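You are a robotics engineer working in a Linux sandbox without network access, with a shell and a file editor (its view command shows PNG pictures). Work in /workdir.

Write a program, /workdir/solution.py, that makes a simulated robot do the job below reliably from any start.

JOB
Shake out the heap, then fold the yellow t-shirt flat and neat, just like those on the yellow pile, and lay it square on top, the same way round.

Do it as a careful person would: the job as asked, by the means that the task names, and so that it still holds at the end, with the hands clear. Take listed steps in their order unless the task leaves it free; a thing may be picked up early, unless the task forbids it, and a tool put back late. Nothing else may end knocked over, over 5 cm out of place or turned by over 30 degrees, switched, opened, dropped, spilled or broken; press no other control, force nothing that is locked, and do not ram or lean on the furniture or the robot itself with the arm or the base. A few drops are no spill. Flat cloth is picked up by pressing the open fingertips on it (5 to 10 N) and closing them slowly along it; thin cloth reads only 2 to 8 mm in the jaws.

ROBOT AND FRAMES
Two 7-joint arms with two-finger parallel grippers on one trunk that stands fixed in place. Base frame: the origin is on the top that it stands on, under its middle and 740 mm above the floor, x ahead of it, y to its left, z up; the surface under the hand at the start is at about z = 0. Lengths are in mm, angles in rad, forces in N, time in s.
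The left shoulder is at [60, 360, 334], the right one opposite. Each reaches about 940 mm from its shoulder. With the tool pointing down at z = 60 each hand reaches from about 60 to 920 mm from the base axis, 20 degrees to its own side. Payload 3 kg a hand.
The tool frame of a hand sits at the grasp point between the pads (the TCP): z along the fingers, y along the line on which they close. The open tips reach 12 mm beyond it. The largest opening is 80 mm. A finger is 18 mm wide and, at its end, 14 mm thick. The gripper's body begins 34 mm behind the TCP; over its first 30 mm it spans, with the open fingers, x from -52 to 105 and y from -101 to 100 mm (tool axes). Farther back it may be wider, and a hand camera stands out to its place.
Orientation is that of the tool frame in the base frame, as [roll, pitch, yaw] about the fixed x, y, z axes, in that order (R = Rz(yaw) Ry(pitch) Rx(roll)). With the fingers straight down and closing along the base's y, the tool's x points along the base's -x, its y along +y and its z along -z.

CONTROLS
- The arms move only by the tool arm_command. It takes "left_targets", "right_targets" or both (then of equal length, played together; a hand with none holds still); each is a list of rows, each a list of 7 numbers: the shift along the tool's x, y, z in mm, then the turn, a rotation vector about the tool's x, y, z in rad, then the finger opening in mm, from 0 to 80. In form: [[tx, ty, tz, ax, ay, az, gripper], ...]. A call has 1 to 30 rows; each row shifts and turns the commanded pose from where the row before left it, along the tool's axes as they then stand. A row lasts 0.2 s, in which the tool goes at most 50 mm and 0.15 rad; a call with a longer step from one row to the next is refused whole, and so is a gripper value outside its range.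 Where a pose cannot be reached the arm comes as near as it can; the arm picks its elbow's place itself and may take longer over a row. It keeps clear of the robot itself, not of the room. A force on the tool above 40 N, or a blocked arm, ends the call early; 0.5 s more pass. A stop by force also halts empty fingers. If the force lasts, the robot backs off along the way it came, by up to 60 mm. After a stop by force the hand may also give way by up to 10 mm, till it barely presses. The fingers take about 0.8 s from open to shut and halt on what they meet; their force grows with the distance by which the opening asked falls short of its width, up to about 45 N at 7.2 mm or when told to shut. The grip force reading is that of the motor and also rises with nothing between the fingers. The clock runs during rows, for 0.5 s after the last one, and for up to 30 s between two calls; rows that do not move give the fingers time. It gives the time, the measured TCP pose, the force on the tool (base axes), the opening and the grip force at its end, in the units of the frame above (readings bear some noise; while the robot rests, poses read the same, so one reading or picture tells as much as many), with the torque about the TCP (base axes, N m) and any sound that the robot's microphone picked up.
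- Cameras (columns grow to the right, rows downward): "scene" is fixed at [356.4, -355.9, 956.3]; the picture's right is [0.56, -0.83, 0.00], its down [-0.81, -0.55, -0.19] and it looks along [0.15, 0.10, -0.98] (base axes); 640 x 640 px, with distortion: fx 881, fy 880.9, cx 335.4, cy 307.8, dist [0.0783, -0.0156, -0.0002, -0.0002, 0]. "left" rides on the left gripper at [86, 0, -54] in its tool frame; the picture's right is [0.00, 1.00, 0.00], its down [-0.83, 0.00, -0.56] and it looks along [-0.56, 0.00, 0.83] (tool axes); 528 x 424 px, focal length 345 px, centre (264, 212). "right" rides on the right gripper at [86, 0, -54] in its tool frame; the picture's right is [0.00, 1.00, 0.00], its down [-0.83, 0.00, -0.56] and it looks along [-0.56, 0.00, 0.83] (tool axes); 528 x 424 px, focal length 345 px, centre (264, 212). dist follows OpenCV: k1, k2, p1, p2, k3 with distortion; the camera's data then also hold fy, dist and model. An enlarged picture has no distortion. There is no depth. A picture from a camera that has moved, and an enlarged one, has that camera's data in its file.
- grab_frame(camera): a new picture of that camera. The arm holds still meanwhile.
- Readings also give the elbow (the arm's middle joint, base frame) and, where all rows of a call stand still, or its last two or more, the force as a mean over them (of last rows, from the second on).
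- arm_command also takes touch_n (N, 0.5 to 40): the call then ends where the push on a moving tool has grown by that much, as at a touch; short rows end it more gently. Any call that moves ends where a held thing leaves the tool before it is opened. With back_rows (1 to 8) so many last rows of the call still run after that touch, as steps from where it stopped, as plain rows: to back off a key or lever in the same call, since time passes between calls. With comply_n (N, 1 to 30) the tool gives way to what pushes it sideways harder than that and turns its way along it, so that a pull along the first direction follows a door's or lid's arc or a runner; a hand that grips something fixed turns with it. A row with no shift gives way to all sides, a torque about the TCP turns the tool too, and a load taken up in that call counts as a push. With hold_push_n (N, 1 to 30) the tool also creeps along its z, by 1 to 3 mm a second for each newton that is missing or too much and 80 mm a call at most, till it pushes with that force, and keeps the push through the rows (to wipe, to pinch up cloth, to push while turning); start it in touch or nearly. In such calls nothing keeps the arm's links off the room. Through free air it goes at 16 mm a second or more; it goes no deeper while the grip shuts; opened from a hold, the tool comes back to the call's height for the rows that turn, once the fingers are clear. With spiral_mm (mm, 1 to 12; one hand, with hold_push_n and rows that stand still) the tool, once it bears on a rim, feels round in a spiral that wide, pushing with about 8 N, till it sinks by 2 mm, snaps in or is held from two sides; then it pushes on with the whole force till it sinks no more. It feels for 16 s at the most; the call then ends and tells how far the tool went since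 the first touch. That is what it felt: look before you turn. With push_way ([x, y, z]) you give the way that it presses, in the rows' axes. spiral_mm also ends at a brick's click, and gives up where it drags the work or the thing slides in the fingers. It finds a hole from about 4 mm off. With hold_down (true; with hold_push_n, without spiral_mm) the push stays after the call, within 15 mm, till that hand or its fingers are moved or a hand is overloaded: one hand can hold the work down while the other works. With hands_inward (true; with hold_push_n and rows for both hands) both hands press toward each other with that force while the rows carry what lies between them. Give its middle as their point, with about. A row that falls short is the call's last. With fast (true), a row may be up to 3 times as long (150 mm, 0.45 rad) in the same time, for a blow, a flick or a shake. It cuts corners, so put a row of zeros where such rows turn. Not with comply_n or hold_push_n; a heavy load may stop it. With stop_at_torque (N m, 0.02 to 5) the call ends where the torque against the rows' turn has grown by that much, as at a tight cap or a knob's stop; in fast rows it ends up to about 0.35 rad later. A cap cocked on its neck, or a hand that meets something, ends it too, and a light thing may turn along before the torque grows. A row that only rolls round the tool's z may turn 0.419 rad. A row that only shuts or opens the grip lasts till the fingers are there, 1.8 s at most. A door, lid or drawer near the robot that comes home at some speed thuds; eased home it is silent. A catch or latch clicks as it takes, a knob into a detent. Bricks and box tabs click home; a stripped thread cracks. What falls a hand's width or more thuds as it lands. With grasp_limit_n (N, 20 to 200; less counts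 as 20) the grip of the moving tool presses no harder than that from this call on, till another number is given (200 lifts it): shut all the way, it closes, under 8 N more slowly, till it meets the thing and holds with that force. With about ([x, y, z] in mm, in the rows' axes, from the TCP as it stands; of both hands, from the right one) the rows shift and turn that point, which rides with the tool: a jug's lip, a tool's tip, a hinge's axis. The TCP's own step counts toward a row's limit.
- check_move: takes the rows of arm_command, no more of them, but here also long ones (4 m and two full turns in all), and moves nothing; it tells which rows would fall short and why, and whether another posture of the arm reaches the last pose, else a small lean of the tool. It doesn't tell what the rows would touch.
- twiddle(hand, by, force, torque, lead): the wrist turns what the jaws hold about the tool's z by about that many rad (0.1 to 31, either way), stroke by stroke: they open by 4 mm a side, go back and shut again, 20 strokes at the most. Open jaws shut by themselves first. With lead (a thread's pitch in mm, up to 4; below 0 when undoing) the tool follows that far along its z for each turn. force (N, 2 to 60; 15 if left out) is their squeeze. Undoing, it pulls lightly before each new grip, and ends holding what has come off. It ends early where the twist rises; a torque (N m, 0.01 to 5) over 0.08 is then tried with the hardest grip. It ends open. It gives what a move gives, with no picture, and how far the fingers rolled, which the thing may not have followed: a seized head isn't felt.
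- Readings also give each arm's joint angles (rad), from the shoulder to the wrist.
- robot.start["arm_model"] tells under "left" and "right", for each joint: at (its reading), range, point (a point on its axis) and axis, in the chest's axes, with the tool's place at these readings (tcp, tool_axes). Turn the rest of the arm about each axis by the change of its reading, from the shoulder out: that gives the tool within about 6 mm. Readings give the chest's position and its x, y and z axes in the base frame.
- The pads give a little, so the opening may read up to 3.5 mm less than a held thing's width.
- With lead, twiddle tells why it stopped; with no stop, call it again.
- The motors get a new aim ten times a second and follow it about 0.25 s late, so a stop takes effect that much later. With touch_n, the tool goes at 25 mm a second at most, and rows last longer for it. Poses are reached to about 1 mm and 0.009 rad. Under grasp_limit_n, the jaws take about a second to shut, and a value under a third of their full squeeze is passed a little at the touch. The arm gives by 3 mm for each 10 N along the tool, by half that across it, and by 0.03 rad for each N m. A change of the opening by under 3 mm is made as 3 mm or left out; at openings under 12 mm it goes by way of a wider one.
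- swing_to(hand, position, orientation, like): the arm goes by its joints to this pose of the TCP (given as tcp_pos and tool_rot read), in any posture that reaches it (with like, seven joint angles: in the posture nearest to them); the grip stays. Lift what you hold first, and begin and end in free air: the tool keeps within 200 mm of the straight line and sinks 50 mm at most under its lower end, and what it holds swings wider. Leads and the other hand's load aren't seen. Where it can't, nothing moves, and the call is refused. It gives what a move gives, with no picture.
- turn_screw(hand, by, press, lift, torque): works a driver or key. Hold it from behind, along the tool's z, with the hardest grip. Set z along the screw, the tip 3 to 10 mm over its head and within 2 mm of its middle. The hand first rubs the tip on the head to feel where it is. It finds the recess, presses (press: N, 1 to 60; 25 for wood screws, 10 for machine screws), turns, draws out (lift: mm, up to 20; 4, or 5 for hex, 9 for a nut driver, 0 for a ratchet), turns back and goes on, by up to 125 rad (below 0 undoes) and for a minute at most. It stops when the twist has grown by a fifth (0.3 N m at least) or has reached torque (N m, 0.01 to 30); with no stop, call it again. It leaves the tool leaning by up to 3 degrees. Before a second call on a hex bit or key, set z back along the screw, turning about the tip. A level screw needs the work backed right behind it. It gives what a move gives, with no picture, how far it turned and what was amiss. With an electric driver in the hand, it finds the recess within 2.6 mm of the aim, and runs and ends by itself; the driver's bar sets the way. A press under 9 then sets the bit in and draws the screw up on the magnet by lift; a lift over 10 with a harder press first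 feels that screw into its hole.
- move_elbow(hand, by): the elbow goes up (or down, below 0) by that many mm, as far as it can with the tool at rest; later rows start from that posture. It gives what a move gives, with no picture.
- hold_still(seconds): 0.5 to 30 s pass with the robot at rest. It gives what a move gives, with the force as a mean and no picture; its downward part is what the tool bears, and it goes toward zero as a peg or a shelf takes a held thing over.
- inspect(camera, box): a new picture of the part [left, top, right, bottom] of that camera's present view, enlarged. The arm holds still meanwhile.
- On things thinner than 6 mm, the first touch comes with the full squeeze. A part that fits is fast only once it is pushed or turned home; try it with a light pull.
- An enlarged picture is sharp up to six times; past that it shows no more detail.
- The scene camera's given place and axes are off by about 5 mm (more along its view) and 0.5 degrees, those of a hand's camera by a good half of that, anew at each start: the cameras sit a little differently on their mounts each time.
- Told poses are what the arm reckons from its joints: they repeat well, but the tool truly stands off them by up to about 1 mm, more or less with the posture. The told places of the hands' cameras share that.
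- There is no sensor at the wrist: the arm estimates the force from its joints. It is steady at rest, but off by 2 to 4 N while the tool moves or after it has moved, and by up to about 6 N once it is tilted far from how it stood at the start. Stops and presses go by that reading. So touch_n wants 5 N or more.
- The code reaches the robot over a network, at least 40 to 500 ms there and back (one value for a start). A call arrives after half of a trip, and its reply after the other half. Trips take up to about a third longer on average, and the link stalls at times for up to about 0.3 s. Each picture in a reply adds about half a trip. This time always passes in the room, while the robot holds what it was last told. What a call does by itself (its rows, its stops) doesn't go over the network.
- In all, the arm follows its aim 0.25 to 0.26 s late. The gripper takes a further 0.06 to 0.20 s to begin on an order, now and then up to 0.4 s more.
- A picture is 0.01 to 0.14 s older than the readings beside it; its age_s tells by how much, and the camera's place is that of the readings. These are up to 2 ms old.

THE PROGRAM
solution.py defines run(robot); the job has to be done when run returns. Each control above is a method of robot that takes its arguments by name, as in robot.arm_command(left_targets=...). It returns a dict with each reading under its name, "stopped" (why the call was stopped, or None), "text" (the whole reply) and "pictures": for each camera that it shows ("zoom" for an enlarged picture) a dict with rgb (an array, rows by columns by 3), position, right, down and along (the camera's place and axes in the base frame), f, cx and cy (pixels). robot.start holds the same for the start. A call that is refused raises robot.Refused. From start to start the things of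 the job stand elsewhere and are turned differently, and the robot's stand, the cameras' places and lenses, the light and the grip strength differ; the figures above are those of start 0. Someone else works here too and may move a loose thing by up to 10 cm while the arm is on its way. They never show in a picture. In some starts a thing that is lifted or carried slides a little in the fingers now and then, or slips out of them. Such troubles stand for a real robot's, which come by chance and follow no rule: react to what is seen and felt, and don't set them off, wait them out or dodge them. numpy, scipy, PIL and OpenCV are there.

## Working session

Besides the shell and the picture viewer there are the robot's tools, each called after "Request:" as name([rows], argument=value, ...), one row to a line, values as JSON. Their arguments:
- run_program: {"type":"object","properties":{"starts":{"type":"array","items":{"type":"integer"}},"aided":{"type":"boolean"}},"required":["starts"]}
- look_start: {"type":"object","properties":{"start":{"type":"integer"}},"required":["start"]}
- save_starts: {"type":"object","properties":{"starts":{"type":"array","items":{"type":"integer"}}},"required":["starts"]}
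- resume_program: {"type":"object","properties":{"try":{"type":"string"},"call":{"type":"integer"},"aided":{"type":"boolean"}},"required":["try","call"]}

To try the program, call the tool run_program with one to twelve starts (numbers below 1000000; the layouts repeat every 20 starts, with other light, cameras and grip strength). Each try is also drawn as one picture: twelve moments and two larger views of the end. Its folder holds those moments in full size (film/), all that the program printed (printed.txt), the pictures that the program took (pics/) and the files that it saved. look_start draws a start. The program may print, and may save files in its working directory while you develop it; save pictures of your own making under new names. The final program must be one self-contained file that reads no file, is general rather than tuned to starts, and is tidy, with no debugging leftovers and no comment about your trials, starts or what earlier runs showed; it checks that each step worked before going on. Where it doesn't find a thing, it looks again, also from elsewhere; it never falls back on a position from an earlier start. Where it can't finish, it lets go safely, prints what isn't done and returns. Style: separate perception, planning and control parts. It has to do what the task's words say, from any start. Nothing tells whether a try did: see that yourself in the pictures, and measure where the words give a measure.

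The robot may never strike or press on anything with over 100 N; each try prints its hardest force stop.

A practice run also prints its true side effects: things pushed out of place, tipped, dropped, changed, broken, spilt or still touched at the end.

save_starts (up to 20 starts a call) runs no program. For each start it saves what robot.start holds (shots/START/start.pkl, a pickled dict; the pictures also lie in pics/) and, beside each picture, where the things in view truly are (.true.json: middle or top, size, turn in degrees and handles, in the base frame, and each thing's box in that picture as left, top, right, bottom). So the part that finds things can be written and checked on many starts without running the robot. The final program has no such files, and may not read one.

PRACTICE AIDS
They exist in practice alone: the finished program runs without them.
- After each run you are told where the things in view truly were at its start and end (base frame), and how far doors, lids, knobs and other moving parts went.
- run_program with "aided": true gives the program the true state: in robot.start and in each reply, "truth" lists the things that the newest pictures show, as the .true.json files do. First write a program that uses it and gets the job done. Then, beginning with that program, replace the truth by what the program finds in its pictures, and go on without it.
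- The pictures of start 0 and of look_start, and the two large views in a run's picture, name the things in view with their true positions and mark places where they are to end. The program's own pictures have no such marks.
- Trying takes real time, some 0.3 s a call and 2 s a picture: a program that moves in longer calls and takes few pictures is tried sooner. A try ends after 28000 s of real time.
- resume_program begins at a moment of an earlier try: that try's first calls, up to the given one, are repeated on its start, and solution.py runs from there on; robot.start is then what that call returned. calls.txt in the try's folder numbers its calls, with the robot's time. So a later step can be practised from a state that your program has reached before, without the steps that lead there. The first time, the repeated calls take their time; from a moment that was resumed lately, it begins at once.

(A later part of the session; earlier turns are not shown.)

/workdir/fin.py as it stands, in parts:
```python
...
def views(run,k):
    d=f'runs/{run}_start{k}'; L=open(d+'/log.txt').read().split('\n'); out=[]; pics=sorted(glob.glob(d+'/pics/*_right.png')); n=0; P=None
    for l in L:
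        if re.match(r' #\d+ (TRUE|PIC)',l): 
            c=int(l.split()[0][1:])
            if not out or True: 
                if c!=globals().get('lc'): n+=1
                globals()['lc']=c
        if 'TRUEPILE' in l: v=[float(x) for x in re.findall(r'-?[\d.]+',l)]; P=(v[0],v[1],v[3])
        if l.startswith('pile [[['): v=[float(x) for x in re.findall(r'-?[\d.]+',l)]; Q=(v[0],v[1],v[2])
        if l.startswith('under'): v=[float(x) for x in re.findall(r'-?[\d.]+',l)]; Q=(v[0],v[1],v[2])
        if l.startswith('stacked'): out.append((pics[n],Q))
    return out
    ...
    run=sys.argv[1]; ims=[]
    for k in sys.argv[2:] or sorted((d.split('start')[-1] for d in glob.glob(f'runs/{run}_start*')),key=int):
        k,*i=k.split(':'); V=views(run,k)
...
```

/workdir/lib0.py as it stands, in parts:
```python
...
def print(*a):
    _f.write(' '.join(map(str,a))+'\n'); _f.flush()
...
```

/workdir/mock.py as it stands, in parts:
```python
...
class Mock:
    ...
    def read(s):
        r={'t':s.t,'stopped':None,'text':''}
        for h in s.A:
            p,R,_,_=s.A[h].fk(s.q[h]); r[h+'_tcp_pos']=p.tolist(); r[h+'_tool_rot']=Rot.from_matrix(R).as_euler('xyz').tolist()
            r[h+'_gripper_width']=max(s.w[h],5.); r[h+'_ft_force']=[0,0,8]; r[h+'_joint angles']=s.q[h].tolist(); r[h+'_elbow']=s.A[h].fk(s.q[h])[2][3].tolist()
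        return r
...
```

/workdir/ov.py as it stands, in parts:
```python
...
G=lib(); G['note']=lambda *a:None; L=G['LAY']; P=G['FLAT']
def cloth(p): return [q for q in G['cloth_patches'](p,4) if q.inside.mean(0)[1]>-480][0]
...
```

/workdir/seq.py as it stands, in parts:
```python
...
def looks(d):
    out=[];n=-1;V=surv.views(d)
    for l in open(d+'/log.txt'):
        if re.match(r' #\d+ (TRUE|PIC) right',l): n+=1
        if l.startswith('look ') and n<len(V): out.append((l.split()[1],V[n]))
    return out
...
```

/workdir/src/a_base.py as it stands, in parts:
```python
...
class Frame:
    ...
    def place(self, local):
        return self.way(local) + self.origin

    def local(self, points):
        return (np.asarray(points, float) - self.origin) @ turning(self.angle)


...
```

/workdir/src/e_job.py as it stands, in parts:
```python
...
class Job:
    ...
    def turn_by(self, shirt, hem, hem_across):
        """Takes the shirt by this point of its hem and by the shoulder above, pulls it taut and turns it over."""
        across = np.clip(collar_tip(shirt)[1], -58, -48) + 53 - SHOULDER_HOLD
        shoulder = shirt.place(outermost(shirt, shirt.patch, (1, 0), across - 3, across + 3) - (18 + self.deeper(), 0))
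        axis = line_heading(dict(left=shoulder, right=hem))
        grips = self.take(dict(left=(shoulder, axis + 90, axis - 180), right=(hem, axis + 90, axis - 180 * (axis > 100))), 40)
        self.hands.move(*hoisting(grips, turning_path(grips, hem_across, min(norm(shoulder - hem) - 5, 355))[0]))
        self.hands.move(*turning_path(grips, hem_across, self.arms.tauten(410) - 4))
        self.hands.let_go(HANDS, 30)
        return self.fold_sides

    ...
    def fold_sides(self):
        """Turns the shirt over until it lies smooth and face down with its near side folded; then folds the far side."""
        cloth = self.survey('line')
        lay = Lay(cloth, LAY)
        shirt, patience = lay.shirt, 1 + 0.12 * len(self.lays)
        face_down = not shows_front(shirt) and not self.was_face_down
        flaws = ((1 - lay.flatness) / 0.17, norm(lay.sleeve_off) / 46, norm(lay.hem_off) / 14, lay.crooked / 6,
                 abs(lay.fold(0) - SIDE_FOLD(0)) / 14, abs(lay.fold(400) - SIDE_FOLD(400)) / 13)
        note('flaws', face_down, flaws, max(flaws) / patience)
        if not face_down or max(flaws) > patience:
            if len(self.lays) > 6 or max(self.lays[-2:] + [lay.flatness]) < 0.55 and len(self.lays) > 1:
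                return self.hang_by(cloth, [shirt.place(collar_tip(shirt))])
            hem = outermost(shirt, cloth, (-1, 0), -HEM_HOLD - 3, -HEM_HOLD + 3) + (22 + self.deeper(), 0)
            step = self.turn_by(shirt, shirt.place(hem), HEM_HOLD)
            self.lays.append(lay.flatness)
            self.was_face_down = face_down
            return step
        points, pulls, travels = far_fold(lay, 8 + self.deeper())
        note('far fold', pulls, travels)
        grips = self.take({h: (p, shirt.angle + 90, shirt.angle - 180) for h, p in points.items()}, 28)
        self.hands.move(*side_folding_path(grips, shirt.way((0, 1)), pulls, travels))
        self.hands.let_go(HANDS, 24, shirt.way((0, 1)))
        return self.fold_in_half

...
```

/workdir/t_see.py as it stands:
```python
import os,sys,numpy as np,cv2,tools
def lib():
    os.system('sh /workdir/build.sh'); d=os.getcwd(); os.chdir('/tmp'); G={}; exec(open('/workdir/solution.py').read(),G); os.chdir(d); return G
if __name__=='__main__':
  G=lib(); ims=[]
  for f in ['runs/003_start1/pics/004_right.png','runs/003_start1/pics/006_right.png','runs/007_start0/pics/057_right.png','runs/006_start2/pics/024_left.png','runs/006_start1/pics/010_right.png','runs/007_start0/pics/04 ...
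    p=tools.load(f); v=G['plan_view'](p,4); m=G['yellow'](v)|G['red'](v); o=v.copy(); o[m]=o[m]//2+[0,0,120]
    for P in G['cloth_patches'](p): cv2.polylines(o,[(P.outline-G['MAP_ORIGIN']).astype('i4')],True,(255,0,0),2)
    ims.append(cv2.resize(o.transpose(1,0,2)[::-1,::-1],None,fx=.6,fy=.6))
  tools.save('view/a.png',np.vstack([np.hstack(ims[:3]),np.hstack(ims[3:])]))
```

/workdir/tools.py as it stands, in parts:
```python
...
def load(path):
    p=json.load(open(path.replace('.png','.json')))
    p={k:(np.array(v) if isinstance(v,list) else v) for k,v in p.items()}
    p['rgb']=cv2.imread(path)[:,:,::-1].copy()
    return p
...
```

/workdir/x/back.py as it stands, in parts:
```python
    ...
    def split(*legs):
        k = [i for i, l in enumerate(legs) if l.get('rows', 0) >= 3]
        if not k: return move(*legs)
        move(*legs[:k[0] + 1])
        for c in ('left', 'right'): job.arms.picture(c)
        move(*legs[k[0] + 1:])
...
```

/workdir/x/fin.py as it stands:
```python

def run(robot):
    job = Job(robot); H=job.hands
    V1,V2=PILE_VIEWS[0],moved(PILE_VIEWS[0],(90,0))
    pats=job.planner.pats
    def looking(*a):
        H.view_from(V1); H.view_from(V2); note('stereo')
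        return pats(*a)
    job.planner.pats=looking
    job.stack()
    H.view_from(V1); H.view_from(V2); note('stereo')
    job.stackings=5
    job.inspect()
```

View /workdir/view/a.png

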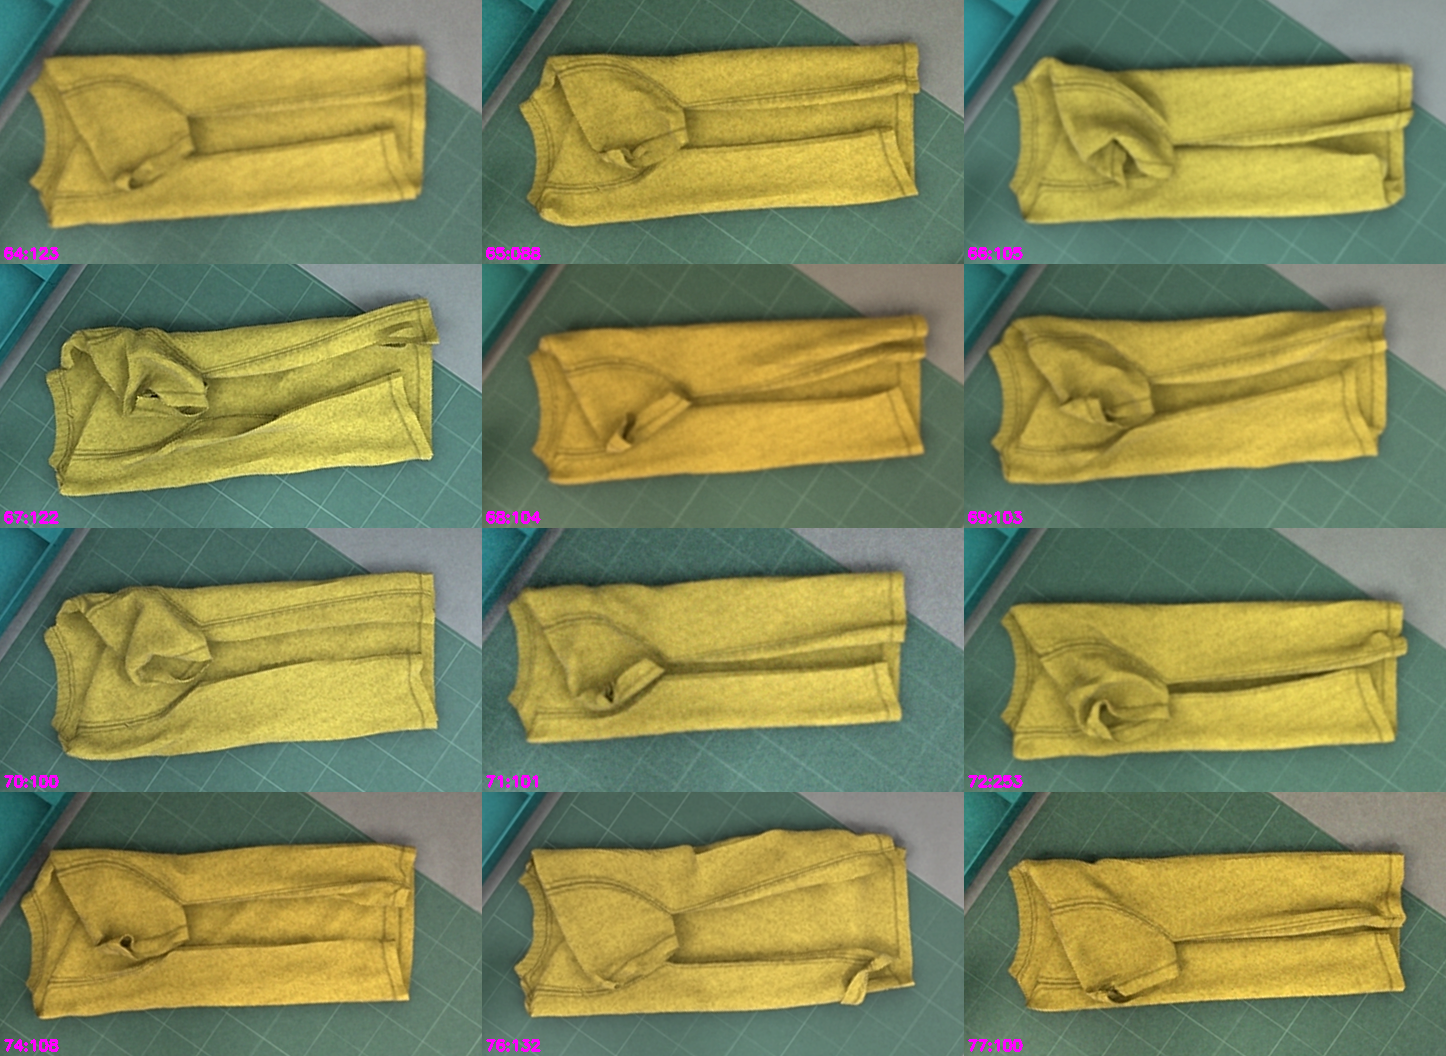

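```bash
cd /workdir && cat > t_far.py <<'E'
import sys,glob,re,numpy as np,tools,seq,json
from ov import G,cloth,L
rows=[]
for run in ('029','036'):
  for d in sorted(glob.glob(f'runs/{run}_start*')):
    lk=seq.looks(d); ff=[l for l in open(d+'/log.txt') if l.startswith('far fold')]; j=0
    for i,(n,f) in enumerate(lk):
        if n=='strip' and lk[i-1][0]=='line':
            lay=G['Lay'](cloth(tools.load(lk[i-1][1])),L); sh=lay.shirt; c=cloth(tools.load(f)); S=G['Packet'](c,125)
            v=[float(x) for x in re.findall(r'-?[\d.]+',ff[j])]; j+=1
            o=S.local(c.outline); top=o[:,0].max()
            def tip(o,lo,hi):
                q=o[(o[:,1]>lo)&(o[:,1]<hi)]; return q[q[:,0].argmax()]
            t1=tip(o,-200,200); t2=tip(o,t1[1]-125,t1[1]-80) if t1[1]>0 else tip(o,t1[1]+80,t1[1]+125)
            mid=(t1+t2)/2
            E=lambda a,s:G['outermost'](S,c,(0,s),top-a-10,top-a+10)[1]
            A=(60,130,210,300,390)
            near=[E(a,1) for a in A]; far=[E(a,-1) for a in A]
            # in the old shirt frame
            on=[G['outermost'](sh,c,(0,1),427-a-10,427-a+10)[1] for a in A]; of=[G['outermost'](sh,c,(0,-1),427-a-10,427-a+10)[1] for a in A]
            ct=G['collar_tip'](sh); cm=sh.local(S.place(mid)); sl=sh.local(lay.sleeve); hm=sh.local(lay.hem)
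            r=dict(id=d[5:8]+':'+d[-2:],fold=[lay.fold(427-a) for a in A],pull=np.hypot(v[0],v[1]),tl=v[4],tr=v[5],mid=mid[1],near=near,far=far,on=on,of=of,ct=ct.tolist(),cm=cm.tolist(),sl=sl.tolist(),hm=hm.tolist(),flat=lay.flatness,gap=abs(t1[1]-t2[1]),turn=S.angle-sh.angle)
            rows.append(r); R=lambda x:np.round(x).astype(int).tolist()
            print(r['id'],'fold',R(r['fold']),'pull %2.0f'%r['pull'],'T',R([v[4],v[5]]),'| on',R(on),'of',R(of),'| W',R(np.subtract(near,far)),'collar near/far',R([near[0]-mid[1],mid[1]-far[0]]),'ct',R(ct[1]),'cm',R(cm[1]),'sl',R(sl),'hm',R(hm[1]))
json.dump(rows,open('x/far.json','w'),default=float)
E
python3 t_far.py
```

```text
029:52 fold [101, 99, 95, 92, 88] pull 35 T [222, 58] | on [84, 76, 72, 69, 66] of [-103, -99, -104, -112, -115] | W [193, 175, 173, 178, 181] collar near/far [98, 95] ct -37 cm -12 sl [299, -225] hm -145
029:53 fold [100, 97, 92, 88, 83] pull 19 T [247, 86] | on [89, 82, 78, 75, 70] of [-93, -91, -93, -98, -97] | W [181, 175, 170, 173, 170] collar near/far [94, 87] ct -40 cm -3 sl [315, -236] hm -152
029:55 fold [97, 93, 87, 81, 75] pull 20 T [239, 70] | on [92, 87, 81, 72, 64] of [-106, -102, -103, -107, -108] | W [198, 191, 184, 179, 173] collar near/far [89, 109] ct -30 cm 4 sl [314, -237] hm -153
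029:55 fold [96, 92, 88, 84, 79] pull 25 T [228, 55] | on [85, 79, 72, 68, 61] of [-100, -100, -104, -109, -113] | W [185, 180, 175, 176, 173] collar near/far [92, 93] ct -42 cm -4 sl [313, -229] hm -145
029:57 fold [90, 87, 83, 79, 75] pull 29 T [211, 51] | on [74, 69, 66, 66, 60] of [-111, -104, -107, -116, -115] | W [187, 173, 173, 182, 175] collar near/far [84, 103] ct -41 cm -9 sl [308, -229] hm -149
029:58 fold [91, 88, 86, 83, 79] pull 35 T [195, 41] | on [79, 77, 69, 70, 61] of [-138, -131, -128, -131, -128] | W [216, 211, 196, 201, 189] collar near/far [88, 128] ct -43 cm -11 sl [292, -223] hm -144
029:58 fold [90, 85, 80, 75, 69] pull 35 T [186, 40] | on [78, 67, 62, 58, 54] of [-120, -115, -113, -117, -117] | W [200, 183, 174, 176, 172] collar near/far [91, 108] ct -48 cm -11 sl [288, -222] hm -148
029:59 fold [104, 100, 95, 90, 86] pull 25 T [244, 67] | on [95, 89, 84, 78, 71] of [-94, -94, -97, -103, -107] | W [189, 184, 180, 181, 178] collar near/far [95, 94] ct -39 cm 3 sl [310, -233] hm -144
029:60 fold [83, 80, 77, 74, 70] pull 35 T [166, 40] | on [69, 61, 55, 52, 51] of [-135, -130, -126, -128, -125] | W [202, 191, 180, 180, 178] collar near/far [94, 109] ct -53 cm -23 sl [281, -216] hm -144
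029:61 fold [101, 99, 98, 96, 94] pull 20 T [250, 98] | on [95, 91, 88, 86, 86] of [-105, -99, -100, -101, -97] | W [202, 190, 187, 186, 183] collar near/far [93, 109] ct -39 cm 3 sl [315, -235] hm -146
029:62 fold [101, 98, 95, 92, 88] pull 35 T [223, 67] | on [83, 78, 75, 74, 71] of [-112, -107, -110, -115, -115] | W [196, 185, 184, 189, 186] collar near/far [94, 103] ct -38 cm -8 sl [297, -229] hm -149
029:62 fold [105, 103, 101, 98, 96] pull 20 T [258, 108] | on [103, 99, 95, 91, 83] of [-80, -81, -85, -90, -94] | W [183, 180, 179, 181, 177] collar near/far [97, 87] ct -41 cm 9 sl [315, -235] hm -149
029:63 fold [99, 93, 87, 79, 71] pull 35 T [216, 40] | on [101, 88, 76, 62, 50] of [-89, -90, -96, -103, -106] | W [188, 178, 170, 164, 156] collar near/far [99, 89] ct -46 cm 6 sl [298, -231] hm -146
036:64 fold [107, 102, 96, 89, 82] pull 29 T [252, 69] | on [98, 92, 85, 76, 67] of [-90, -92, -97, -104, -107] | W [187, 184, 182, 179, 174] collar near/far [100, 87] ct -44 cm 1 sl [307, -232] hm -148
036:65 fold [93, 90, 87, 83, 79] pull 27 T [229, 70] | on [82, 78, 72, 70, 68] of [-108, -104, -106, -107, -105] | W [190, 183, 179, 177, 174] collar near/far [84, 106] ct -41 cm -1 sl [308, -232] hm -149
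036:66 fold [103, 99, 95, 91, 87] pull 29 T [246, 82] | on [80, 78, 78, 79, 74] of [-94, -86, -87, -88, -89] | W [179, 164, 165, 167, 164] collar near/far [93, 87] ct -40 cm -13 sl [308, -231] hm -149
036:67 fold [83, 79, 75, 70, 65] pull 35 T [195, 40] | on [64, 60, 50, 45, 41] of [-118, -113, -113, -119, -135] | W [181, 176, 162, 164, 174] collar near/far [86, 95] ct -47 cm -20 sl [303, -224] hm -147
036:68 fold [102, 99, 95, 91, 87] pull 22 T [255, 89] | on [85, 80, 79, 73, 69] of [-88, -88, -90, -90, -88] | W [173, 169, 169, 164, 157] collar near/far [93, 80] ct -39 cm -5 sl [314, -234] hm -148
036:69 fold [100, 96, 91, 85, 80] pull 35 T [221, 55] | on [81, 75, 68, 63, 54] of [-105, -100, -102, -109, -113] | W [186, 177, 170, 171, 166] collar near/far [97, 89] ct -43 cm -14 sl [295, -222] hm -147
036:70 fold [86, 85, 83, 81, 78] pull 25 T [221, 65] | on [74, 73, 67, 66, 60] of [-110, -113, -111, -110, -114] | W [184, 187, 177, 176, 174] collar near/far [92, 93] ct -52 cm -16 sl [314, -229] hm -146
036:71 fold [108, 105, 102, 99, 96] pull 32 T [252, 94] | on [88, 84, 78, 75, 72] of [-84, -85, -89, -91, -94] | W [171, 169, 165, 166, 167] collar near/far [100, 72] ct -40 cm -8 sl [305, -229] hm -148
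036:72 fold [108, 102, 95, 86, 78] pull 12 T [278, 86] | on [99, 92, 84, 80, 70] of [-73, -75, -80, -85, -90] | W [172, 167, 163, 164, 160] collar near/far [98, 73] ct -37 cm 4 sl [322, -239] hm -148
036:74 fold [89, 90, 91, 92, 93] pull 35 T [211, 90] | on [76, 72, 74, 76, 77] of [-111, -105, -101, -102, -100] | W [187, 179, 174, 178, 177] collar near/far [84, 102] ct -40 cm -9 sl [292, -232] hm -150
036:76 fold [106, 99, 91, 83, 74] pull 17 T [264, 61] | on [99, 94, 89, 82, 72] of [-88, -89, -100, -115, -113] | W [186, 184, 186, 198, 186] collar near/far [105, 81] ct -44 cm 0 sl [315, -240] hm -144
036:77 fold [109, 107, 104, 100, 97] pull 20 T [273, 115] | on [91, 89, 86, 85, 84] of [-79, -77, -78, -78, -73] | W [171, 166, 164, 163, 159] collar near/far [101, 69] ct -39 cm -10 sl [316, -234] hm -149
```

```bash
cd /workdir && cat > t_far2.py <<'E'
import json,numpy as np
R=json.load(open('x/far.json')); A=lambda k:np.array([r[k] for r in R],float)
fold,pull,tl,tr,near,far,mid,sl,hm,on,of,cm,ct,flat=[A(k) for k in 'fold pull tl tr near far mid sl hm on of cm ct flat'.split()]
cl=sl[:,1]+17-pull*0.97+tl/2; cr=hm[:,1]+8+tr/2
def reg(name,y,**X):
    M=np.column_stack([x-x.mean() for x in X.values()]); b=np.linalg.lstsq(M,y-y.mean(),rcond=None)[0]
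    print(name,'mean %.1f sd %.1f'%(y.mean(),y.std()),{k:(round(v,2),round(X[k].mean(),1)) for k,v in zip(X,b)},'res %.1f'%(y-y.mean()-M@b).std(),np.round(y-y.mean()-M@b).astype(int).tolist())
W=near-far
reg('nearC',near[:,0]-mid,f=fold[:,0],pull=pull,ct=ct[:,1])
reg('nearC',near[:,0]-mid,f=fold[:,0])
reg('farC',mid-far[:,0],cl=cl,pull=pull,ct=ct[:,1])
reg('farC',mid-far[:,0],cl=cl,pull=pull)
reg('farC',mid-far[:,0],cl=cl)
for i in range(5): reg('W%d'%i,W[:,i],cl=cl,cr=cr,f=fold[:,i],pull=pull)
for i in (0,1): reg('W%d'%i,W[:,i],cl=cl,f=fold[:,i],pull=pull)
for i in (3,4): reg('W%d'%i,W[:,i],cr=cr,f=fold[:,i],pull=pull)
for i in (0,1,4): reg('on%d'%i,on[:,i],f=fold[:,i],pull=pull);reg('of%d'%i,of[:,i],cl=cl,cr=cr,pull=pull)
print(np.round(cl),np.round(cr),np.round(sl[:,1]+17-pull*.97))
E
python3 t_far2.py | sed 's/np.float64//g'
```

```text
nearC mean 93.7 sd 5.5 {'f': ((0.79), (98.1)), 'pull': ((0.04), (27.5)), 'ct': ((-0.69), (-41.8))} res 2.3 [5, 0, 4, 0, -3, -1, 0, -1, 4, -1, 0, -1, 1, -2, -5, -4, 0, -2, 1, 0, 0, 0, -1, 4, 1]
nearC mean 93.7 sd 5.5 {'f': ((0.53), (98.1))} res 3.6 [3, -1, -4, 0, -5, -2, 2, -2, 8, -2, -2, -1, 4, 2, -7, -3, 1, -3, 3, 4, 1, -1, -4, 7, 2]
farC mean 93.8 sd 13.5 {'cl': ((-1.47), (-124.3)), 'pull': ((-1.62), (27.5)), 'ct': ((0.89), (-41.8))} res 7.4 [-1, -7, -1, -1, -4, 20, 0, 3, 0, 18, 3, 2, -11, 8, 7, 2, -10, -5, 2, 2, -6, -5, -9, -4, -3]
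farC mean 93.8 sd 13.5 {'cl': ((-1.27), (-124.3)), 'pull': ((-1.49), (27.5))} res 8.3 [4, -7, 9, -2, -2, 22, -2, 5, -6, 19, 7, 1, -13, 5, 8, 2, -12, -5, 0, -6, -6, -5, -4, -8, -4]
farC mean 93.8 sd 13.5 {'cl': ((-0.64), (-124.3))} res 9.7 [-3, 0, 18, 1, 2, 22, 0, 4, -2, 22, 2, 3, -14, -2, 11, -4, -11, -5, -8, -2, -17, -1, -4, -3, -9]
W0 mean 187.5 sd 10.6 {'cl': ((-1.86), (-124.3)), 'cr': ((0.1), (-104.7)), 'f': ((1.16), (98.1)), 'pull': ((-2.06), (27.5))} res 7.1 [5, -8, 5, 0, -6, 19, -1, 2, 2, 16, 2, 0, -12, 6, 3, -1, -8, -6, 4, 3, -5, -5, -11, -2, -1]
W1 mean 180.0 sd 9.8 {'cl': ((-1.4), (-124.3)), 'cr': ((-0.12), (-104.7)), 'f': ((0.92), (94.6)), 'pull': ((-1.92), (27.5))} res 7.7 [-4, -9, 5, 0, -12, 23, -6, 4, 2, 9, 2, 2, -10, 11, 3, -9, -4, -5, 2, 10, 0, -6, -7, 3, -2]
W2 mean 175.3 sd 8.3 {'cl': ((-1.45), (-124.3)), 'cr': ((-0.63), (-104.7)), 'f': ((1.79), (90.8)), 'pull': ((-2.39), (27.5))} res 6.3 [-4, -11, 1, -1, -7, 14, -5, 2, 4, 7, 3, 1, -10, 12, 5, -4, -5, -1, 1, 9, -2, -8, -6, 8, -3]
W3 mean 176.5 sd 9.9 {'cl': ((-1.19), (-124.3)), 'cr': ((-1.55), (-104.7)), 'f': ((2.29), (86.4)), 'pull': ((-2.64), (27.5))} res 7.4 [-3, -11, -7, -5, -4, 13, -3, -1, 5, 5, 5, 2, -14, 9, 2, -3, -1, -6, 0, 5, -1, -5, -2, 22, -2]
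W4 mean 172.8 sd 8.8 {'cl': ((-0.65), (-124.3)), 'cr': ((-1.29), (-104.7)), 'f': ((1.49), (82.0)), 'pull': ((-1.64), (27.5))} res 6.8 [4, -7, -5, -4, -7, 6, -3, 3, 4, 7, 6, 3, -15, 7, 1, -3, 7, -11, -3, 1, 0, -3, -3, 18, -5]
W0 mean 187.5 sd 10.6 {'cl': ((-1.75), (-124.3)), 'f': ((1.12), (98.1)), 'pull': ((-1.98), (27.5))} res 7.1 [5, -8, 5, -1, -6, 19, -1, 2, 2, 17, 2, 1, -13, 6, 3, -1, -9, -6, 3, 3, -5, -5, -9, -3, -1]
W1 mean 180.0 sd 9.8 {'cl': ((-1.43), (-124.3)), 'f': ((0.84), (94.6)), 'pull': ((-1.9), (27.5))} res 7.8 [-4, -9, 5, 0, -12, 24, -6, 5, 1, 8, 2, 1, -9, 12, 2, -9, -4, -5, 3, 9, 0, -5, -9, 4, -3]
W3 mean 176.5 sd 9.9 {'cr': ((-1.22), (-104.7)), 'f': ((1.12), (86.4)), 'pull': ((-0.58), (27.5))} res 9.1 [-3, -5, -2, -4, 0, 19, -2, 1, 8, 13, 8, 7, -16, 0, 3, -8, -8, -9, -9, 5, -8, -11, 9, 19, -7]
W4 mean 172.8 sd 8.8 {'cr': ((-1.51), (-104.7)), 'f': ((1.35), (82.0)), 'pull': ((-0.67), (27.5))} res 7.6 [1, -4, -3, -4, -5, 8, -1, 2, 9, 12, 6, 6, -17, 1, 2, -7, 7, -11, -9, 4, -4, -6, 5, 16, -7]
on0 mean 85.9 sd 10.2 {'f': ((0.91), (98.1)), 'pull': ((-0.36), (27.5))} res 5.4 [-3, -2, 4, 1, -3, 3, 3, 3, -1, 4, -3, 8, 17, 4, 1, -9, -6, -6, -4, -2, -5, -2, 1, 3, -8]
of0 mean -101.4 sd 15.9 {'cl': ((1.44), (-124.3)), 'cr': ((-0.09), (-104.7)), 'pull': ((1.13), (27.5))} res 7.5 [-1, 4, -3, 1, 2, -19, 3, 1, -6, -10, -5, 9, 24, -1, -2, -2, 1, 0, -6, -4, 2, 3, 10, 2, -3]
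on1 mean 80.5 sd 10.0 {'f': ((0.86), (94.6)), 'pull': ((-0.53), (27.5))} res 4.8 [-4, -5, 5, 0, -4, 6, -2, 3, -3, 2, -2, 8, 13, 6, 1, -6, -4, -7, -3, 0, -3, -3, 1, 5, -6]
of1 mean -98.8 sd 14.1 {'cl': ((1.26), (-124.3)), 'cr': ((0.03), (-104.7)), 'pull': ((1.11), (27.5))} res 6.7 [0, 4, -1, -1, 6, -17, 3, -1, -7, -7, -3, 6, 20, -4, -1, 4, 2, -1, -4, -10, 0, 3, 9, 1, -1]
on4 mean 66.2 sd 10.8 {'f': ((0.96), (82.0)), 'pull': ((-0.59), (27.5))} res 3.5 [-1, -2, 0, -4, 1, 1, 5, 0, 1, 4, 3, -1, -1, 1, 5, 3, -5, -5, -6, -4, -5, -2, 5, 7, -1]
of4 mean -106.3 sd 13.7 {'cl': ((0.38), (-124.3)), 'cr': ((0.91), (-104.7)), 'pull': ((0.35), (27.5))} res 6.5 [-6, 5, 4, -2, 5, -7, 8, -5, -2, -6, -5, -6, 15, -4, 3, 10, -10, 6, -1, -6, -2, 3, 5, -9, 7]
[-131. -114. -119. -123. -134. -143. -146. -118. -150. -113. -135. -108.
 -140. -117. -127. -119. -143. -111. -129. -126. -117.  -94. -144. -108.
  -99.] [-108. -101. -110. -109. -116. -116. -120. -103. -116.  -89. -107.  -87.
 -118. -105. -106. -100. -119.  -95. -112. -105.  -93.  -97.  -97. -105.
  -83.] [-242. -238. -239. -237. -240. -241. -239. -240. -233. -238. -246. -237.
 -248. -243. -242. -242. -241. -238. -239. -236. -243. -233. -249. -240.
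 -236.]
```

```bash
cd /workdir && python3 fin.py 036 69 72 76 68:0:1 74:0:1 70:0
```

```text
(no output)
```

View /workdir/view/a.png

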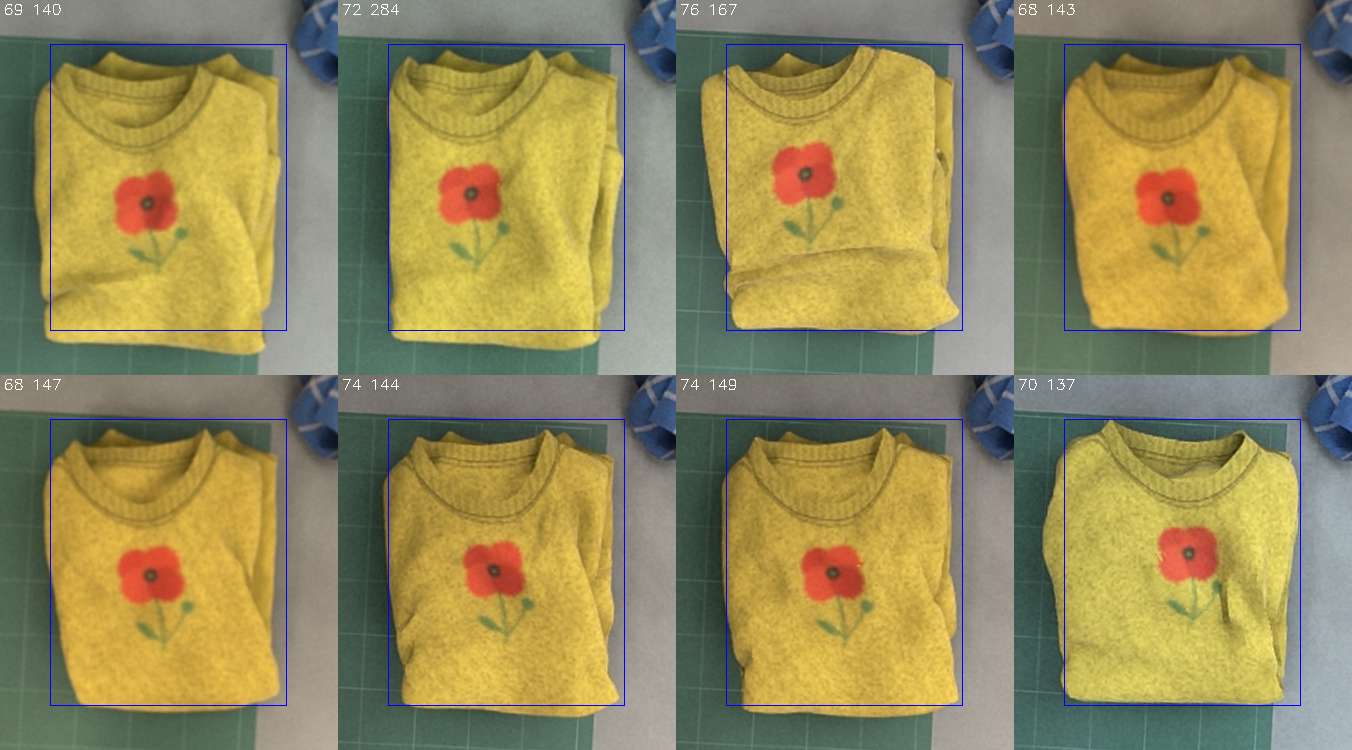

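```bash
cd /workdir && for k in 65 72 74 68; do echo == $k; grep -nE "stopped|SOFT|out of reach|sound|heard" runs/036_start$k/log.txt | cut -c1-420; done; grep -c "out of reach" runs/036_start*/log.txt;  grep -h -E "sound|heard" runs/036_start*/log.txt | cut -c1-300 | head
```

```text
== 65
55: #27 t=65.4/597 PUSH l[219 -120 16.50] w40.0 F[0, 1, 2] q3=0.2 e[177 160 564] r[579 -440 13.30] w40.0 F[1, 0, 0] q3=-0.0 e[294 -392 559] stopped in row 5 (right hand): the force on the tool passed its limit at 40 N (the readings are from after the
101: #51 t=156.4/1340  l[306 26 528] w4.0 F[4, -2, 1] q3=0.0 e[18.90 403 655] r[563 -285 528] w3.8 F[-4, 4, 0] q3=0.2 e[95 -344 658] stopped in row 10 (right hand): the force on the tool changed by as much as was asked; the commanded pose now 
== 72
178: #90 t=260.8/2277 PUSH r[167 -21 12.90] w39.6 F[1, 0, 0] q3=0.1 e[165 -200 599] stopped in row 4 (right hand): the force on the tool passed its limit at 40 N (the readings are from after the
244: #126 t=374.3/3208  l[312 18.40 527] w3.2 F[2, -3, 0] q3=0.4 e[-23 361 650] r[491 -186 528] w3.1 F[-1, 2, 1] q3=0.4 e[46 -329 659] stopped in row 8 (right hand): the force on the tool changed by as much as was asked; the commanded pose now l
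267: #136 t=408.9/3473  l[305 26 528] w3.6 F[3, -4, 0] q3=0.4 e[-29 358 648] r[540 -251 527] w3.8 F[0, 2, 0] q3=0.2 e[76 -341 660] stopped in row 13 (right hand): the force on the tool changed by as much as was asked; the commanded pose now 
342: #174 t=532.1/4238  l[307 24 526] w2.9 F[3, -4, -2] q3=0.4 e[-29 370 648] r[516 -312 530] w4.0 F[-2, 3, 0] q3=-0.2 e[57 -374 660] stopped in row 12 (right hand): the force on the tool changed by as much as was asked; the commanded pose now 
366: #185 t=572.1/4490  l[299 33 528] w4.2 F[2, -2, -2] q3=0.4 e[-33 367 647] r[547 -262 528] w3.5 F[1, 2, 1] q3=0.4 e[81 -335 659] stopped in row 16 (right hand): the force on the tool changed by as much as was asked; the commanded pose now 
== 74
54: #26 t=57.1/538 PUSH l[309 -53 17.80] w40.2 F[0, -1, 1] q3=0.2 e[210 196 574] r[564 -429 13.20] w40.2 F[-1, -1, -1] q3=0.0 e[288 -398 565] stopped in row 4 (right hand): the force on the tool passed its limit at 40 N (the readings are from after the
111: #57 t=151.7/1332  l[310 24 526] w3.5 F[2, -3, 0] q3=0.2 e[5.10 385 655] r[506 -306 529] w3.1 F[-3, 2, -1] q3=-0.2 e[56 -379 660] stopped in row 11 (right hand): the force on the tool changed by as much as was asked; the commanded pose now 
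260: #123 t=357.3/2904  r[320 -370 19.40] w80.0 F[-1, 1, 1] q3=2.5 e[206 -255 607] stopped in row 21 (right hand): the force on the tool passed its limit at 40 N (the readings are from after th
261:SOFT stopped in row 21 (right hand): the force on the tool passed its limit at 40 N (the readings are fro
== 68
97: #51 t=146.8/1335  l[314 23 528] w4.1 F[2, -4, 1] q3=0.2 e[3.10 385 655] r[515 -316 527] w3.1 F[-3, 3, -2] q3=-0.1 e[53 -368 660] stopped in row 10 (left hand): the force on the tool changed by as much as was asked; the commanded pose now l
122: #63 t=188.8/1701  l[306 26 528] w3.7 F[2, -5, 0] q3=0.2 e[1.00 387 654] r[561 -286 527] w4.1 F[-4, 2, 0] q3=0.2 e[90 -344 659] stopped in row 10 (right hand): the force on the tool changed by as much as was asked; the commanded pose now 
163: #81 t=255.2/2320  l[286 -61 58] w3.1 F[0, 0, 0] q3=0.7 e[241 257 585] r[201 -152 69] w2.7 F[1, -1, 0] q3=-1.7 e[252 -443 585]  right hand out of reach, approached as far as the arm can: row 13 (row 13: the arm would meet the robot's body; short by 12.0 mm and 0.017 rad)
164:SOFT the left hand fell short
runs/036_start64/log.txt:0
runs/036_start65/log.txt:0
runs/036_start66/log.txt:0
runs/036_start67/log.txt:0
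runs/036_start68/log.txt:1
runs/036_start69/log.txt:0
runs/036_start70/log.txt:0
runs/036_start71/log.txt:0
runs/036_start72/log.txt:0
runs/036_start74/log.txt:0
runs/036_start76/log.txt:0
runs/036_start77/log.txt:0
```

```bash
cd /workdir && cat > t_land.py <<'E'
import re,glob,numpy as np,sys
N=lambda s:[float(x) for x in re.findall(r'-?\d+\.?\d*',s)]
def rot(a): a=np.radians(a); return np.array([[np.cos(a),-np.sin(a)],[np.sin(a),np.cos(a)]])
for d in sorted(glob.glob('runs/%s_start*'%sys.argv[1])):
    L=open(d+'/log.txt').read().split('\n')
    for i,l in enumerate(L):
        if l=='STEP stack':
            j=next((k for k in range(i,len(L)) if L[k].startswith('stacked')),None)
            if j is None: continue
            S=L[i:j+1]; T=[x for x in S if ' TRUE right' in x]; P=[x for x in S if 'TRUEPILE' in x]
            pk=N([x for x in S if x.startswith('packet')][0]); g=N([x for x in S if x.startswith('grips')][0])
            pu=[x for x in S if 'PUSH' in x]; gl=N([re.search(r' l\[([^\]]*)\] w([\d.]+)',x)[0] for x in pu if ' l[' in x][-1]); gr=N([re.search(r' r\[([^\]]*)\] w([\d.]+)',x)[0] for x in pu if ' r[' in x][-1])
            t0=N(T[0].split('right')[1]); t1=N(T[-1].split('right')[1]); p=N(P[-1].split('PILE')[1])
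            seen=[N(x) for x in L[:i] if x.startswith('pile [[[')][-1]
            v=np.subtract(gl[:2],gr[:2]); a=np.degrees(np.arctan2(v[1],v[0]))+90; m=np.add(gl[:2],gr[:2])/2
            n0=(np.array(t0[12:14])-m)@rot(a); n1=(np.array(t1[12:14])-seen[:2])@rot(seen[2]); pc=(np.array(pk[:2])-m)@rot(a)
            pl=[(np.array(q[:2])-pk[:2])@rot(pk[2]) for q in (gl,gr)]
            st=N(L[j]); R=lambda x:np.round(x).astype(int).tolist()
            print(d[-2:],'len',pk[3],'neck/grips',R(n0*[1,-1]),'pkt ang',R(pk[2]-a),'ctr',R(pc*[1,-1]),'grips in pkt',R(pl[0]+[pk[3]/2,0]),R(pl[1]+[pk[3]/2,0]),'w',gl[3],gr[3],'| neck/pile',R(n1),'pred',R([n0[0]+32-pk[3]/2,-n0[1]+5]),'flower',R(st[:2]),'fold',st[4],'pile err',R(np.subtract(seen[:2],p[:2])),R(seen[2]-p[3]),'top',t1[16])
E
python3 t_land.py 036
```

```text
Traceback (most recent call last):
  File "/workdir/t_land.py", line 13, in <module>
    t0=N(T[0].split('right')[1]); t1=N(T[-1].split('right')[1]); p=N(P[-1].split('PILE')[1])
                                                                     ~^^^^
IndexError: list index out of range
```

```bash
cd /workdir && sed -i "s/P=\[x for x in S if 'TRUEPILE' in x\]/P=[x for x in L[:j] if 'TRUEPILE' in x]/" t_land.py && python3 t_land.py 036
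```

```text
64 len 226.0 neck/grips [195, 4] pkt ang 1 ctr [93, -1] grips in pkt [19, -76] [21, 78] w 6.7 6.9 | neck/pile [103, 15] pred [114, 9] flower [20, 6] fold -114.0 pile err [5, -4] 1 top 83.0
65 len 221.0 neck/grips [192, -11] pkt ang 2 ctr [90, -3] grips in pkt [18, -73] [23, 73] w 7.0 8.0 | neck/pile [102, -9] pred [113, -6] flower [3, -10] fold -118.0 pile err [0, -3] 1 top 78.0
66 len 219.0 neck/grips [192, 9] pkt ang 1 ctr [91, -2] grips in pkt [17, -67] [20, 68] w 7.5 6.5 | neck/pile [102, 14] pred [115, 14] flower [3, 17] fold -117.0 pile err [-5, -3] 1 top 82.0
67 len 212.0 neck/grips [182, 17] pkt ang 0 ctr [91, 2] grips in pkt [15, -66] [15, 69] w 8.3 6.4 | neck/pile [106, 22] pred [108, 22] flower [-2, -5] fold -119.0 pile err [-8, -1] 1 top 89.0
68 len 218.0 neck/grips [184, 9] pkt ang 0 ctr [88, 1] grips in pkt [21, -69] [21, 70] w 7.1 6.8 | neck/pile [91, 17] pred [107, 14] flower [-8, 12] fold -119.0 pile err [0, 4] 1 top 86.0
69 len 227.0 neck/grips [174, 19] pkt ang 0 ctr [90, 2] grips in pkt [23, -72] [24, 77] w 8.2 7.1 | neck/pile [90, 30] pred [92, 24] flower [-12, 19] fold -133.0 pile err [-6, 2] 1 top 88.0
70 len 216.0 neck/grips [188, 11] pkt ang 2 ctr [88, -2] grips in pkt [17, -76] [22, 77] w 7.8 7.8 | neck/pile [102, 14] pred [112, 16] flower [7, -4] fold -113.0 pile err [-2, -2] 1 top 84.0
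71 len 216.0 neck/grips [177, 16] pkt ang 2 ctr [88, 0] grips in pkt [18, -65] [22, 70] w 8.6 7.4 | neck/pile [90, 29] pred [101, 21] flower [-8, 24] fold -126.0 pile err [-2, 3] 1 top 85.0
72 len 214.0 neck/grips [176, 12] pkt ang 1 ctr [89, 0] grips in pkt [17, -68] [20, 72] w 8.3 6.4 | neck/pile [93, 28] pred [101, 17] flower [-5, 30] fold -129.0 pile err [-3, 1] 0 top 84.0
74 len 221.0 neck/grips [186, 17] pkt ang -2 ctr [92, 6] grips in pkt [20, -69] [16, 75] w 8.2 6.2 | neck/pile [96, 22] pred [107, 22] flower [-5, 10] fold -123.0 pile err [0, -1] 1 top 87.0
76 len 221.0 neck/grips [177, 11] pkt ang -1 ctr [89, 2] grips in pkt [23, -76] [20, 76] w 6.6 7.6 | neck/pile [88, 31] pred [98, 16] flower [12, 33] fold -117.0 pile err [2, 5] 1 top 87.0
77 len 214.0 neck/grips [183, 13] pkt ang 2 ctr [90, -4] grips in pkt [15, -66] [19, 65] w 8.4 8.5 | neck/pile [99, 19] pred [108, 18] flower [1, 23] fold -117.0 pile err [-4, -1] 0 top 88.0
```

```bash
cd /workdir && cat > t_box.py <<'E'
import re,glob,numpy as np,sys
N=lambda s:[float(x) for x in re.findall(r'-?\d+\.?\d*',s)]
def rot(a): a=np.radians(a); return np.array([[np.cos(a),-np.sin(a)],[np.sin(a),np.cos(a)]])
for d in sorted(glob.glob('runs/%s_start*'%sys.argv[1])):
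    L=open(d+'/log.txt').read().split('\n'); js=[k for k,l in enumerate(L) if l.startswith('stacked')][:2]
    if not js: continue
    j=js[-1]; t=N([x for x in L[:j] if ' TRUE right' in x][-1].split('right')[1]); p=N([x for x in L[:j] if 'TRUEPILE' in x][-1].split('PILE')[1])
    f=lambda q:np.round((np.array(q).reshape(-1,3)[:,:2]-p[:2])@rot(p[3])).astype(int).tolist()
    print(d[-2:],'box',f(t[17:29]),'neck',f(t[12:15]),'own',f(t[:12]),'top',t[16],'lower',f(p[5:8]) if len(p)>8 else '')
E
python3 t_box.py 036; python3 ov.py 6 1.1 036:64,65,66,67,68,69,70,71,72,74,76,77:packet:1
```

```text
64 box [[-103, 70], [-103, -95], [104, -90], [100, 103]] neck [[111, 15]] own [[68, 66], [64, -35], [65, 39], [31, -46]] top 73.0 lower 
65 box [[-106, 84], [-112, -86], [81, -99], [82, 93]] neck [[104, -11]] own [[74, 71], [72, -37], [62, 37], [24, -35]] top 74.0 lower [[6, 3]]
66 box [[-111, 89], [-108, -67], [76, -85], [87, 100]] neck [[99, 12]] own [[76, 69], [56, -40], [52, 59], [8, 2]] top 79.0 lower [[6, 2]]
67 box [[-121, 78], [-111, -75], [94, -77], [61, 99]] neck [[98, 22]] own [[39, 97], [59, -13], [36, 74], [-29, 9]] top 81.0 lower [[6, 3]]
68 box [[-114, 67], [-103, -90], [83, -73], [81, 94]] neck [[93, 27]] own [[71, 58], [64, 5], [31, 69], [11, -27]] top 77.0 lower [[8, 3]]
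69 box [[-118, 90], [-115, -72], [74, -72], [96, 86]] neck [[83, 33]] own [[67, 80], [32, 3], [22, 66], [-22, 6]] top 88.0 lower 
70 box [[-106, 88], [-110, -79], [86, -83], [96, 91]] neck [[103, 13]] own [[63, 92], [75, -21], [51, 58], [1, 16]] top 76.0 lower 
71 box [[-114, 82], [-110, -82], [82, -70], [92, 86]] neck [[87, 36]] own [[81, 31], [57, -38], [10, 57], [-19, -29]] top 77.0 lower [[6, 3]]
72 box [[-111, 90], [-111, -68], [80, -77], [103, 79]] neck [[90, 30]] own [[86, 51], [43, -27], [41, 62], [-8, -51]] top 84.0 lower [[7, 3]]
74 box [[-112, 83], [-110, -91], [87, -77], [102, 76]] neck [[97, 24]] own [[74, 49], [36, -39], [31, 61], [-1, -28]] top 77.0 lower 
76 box [[-109, 84], [-95, -87], [99, -61], [82, 117]] neck [[89, 37]] own [[53, 92], [29, -67], [36, 59], [23, -43]] top 87.0 lower 
77 box [[-107, 81], [-107, -71], [86, -77], [113, 75]] neck [[98, 21]] own [[85, 25], [65, -51], [24, 57], [2, -77]] top 75.0 lower [[7, 2]]
```

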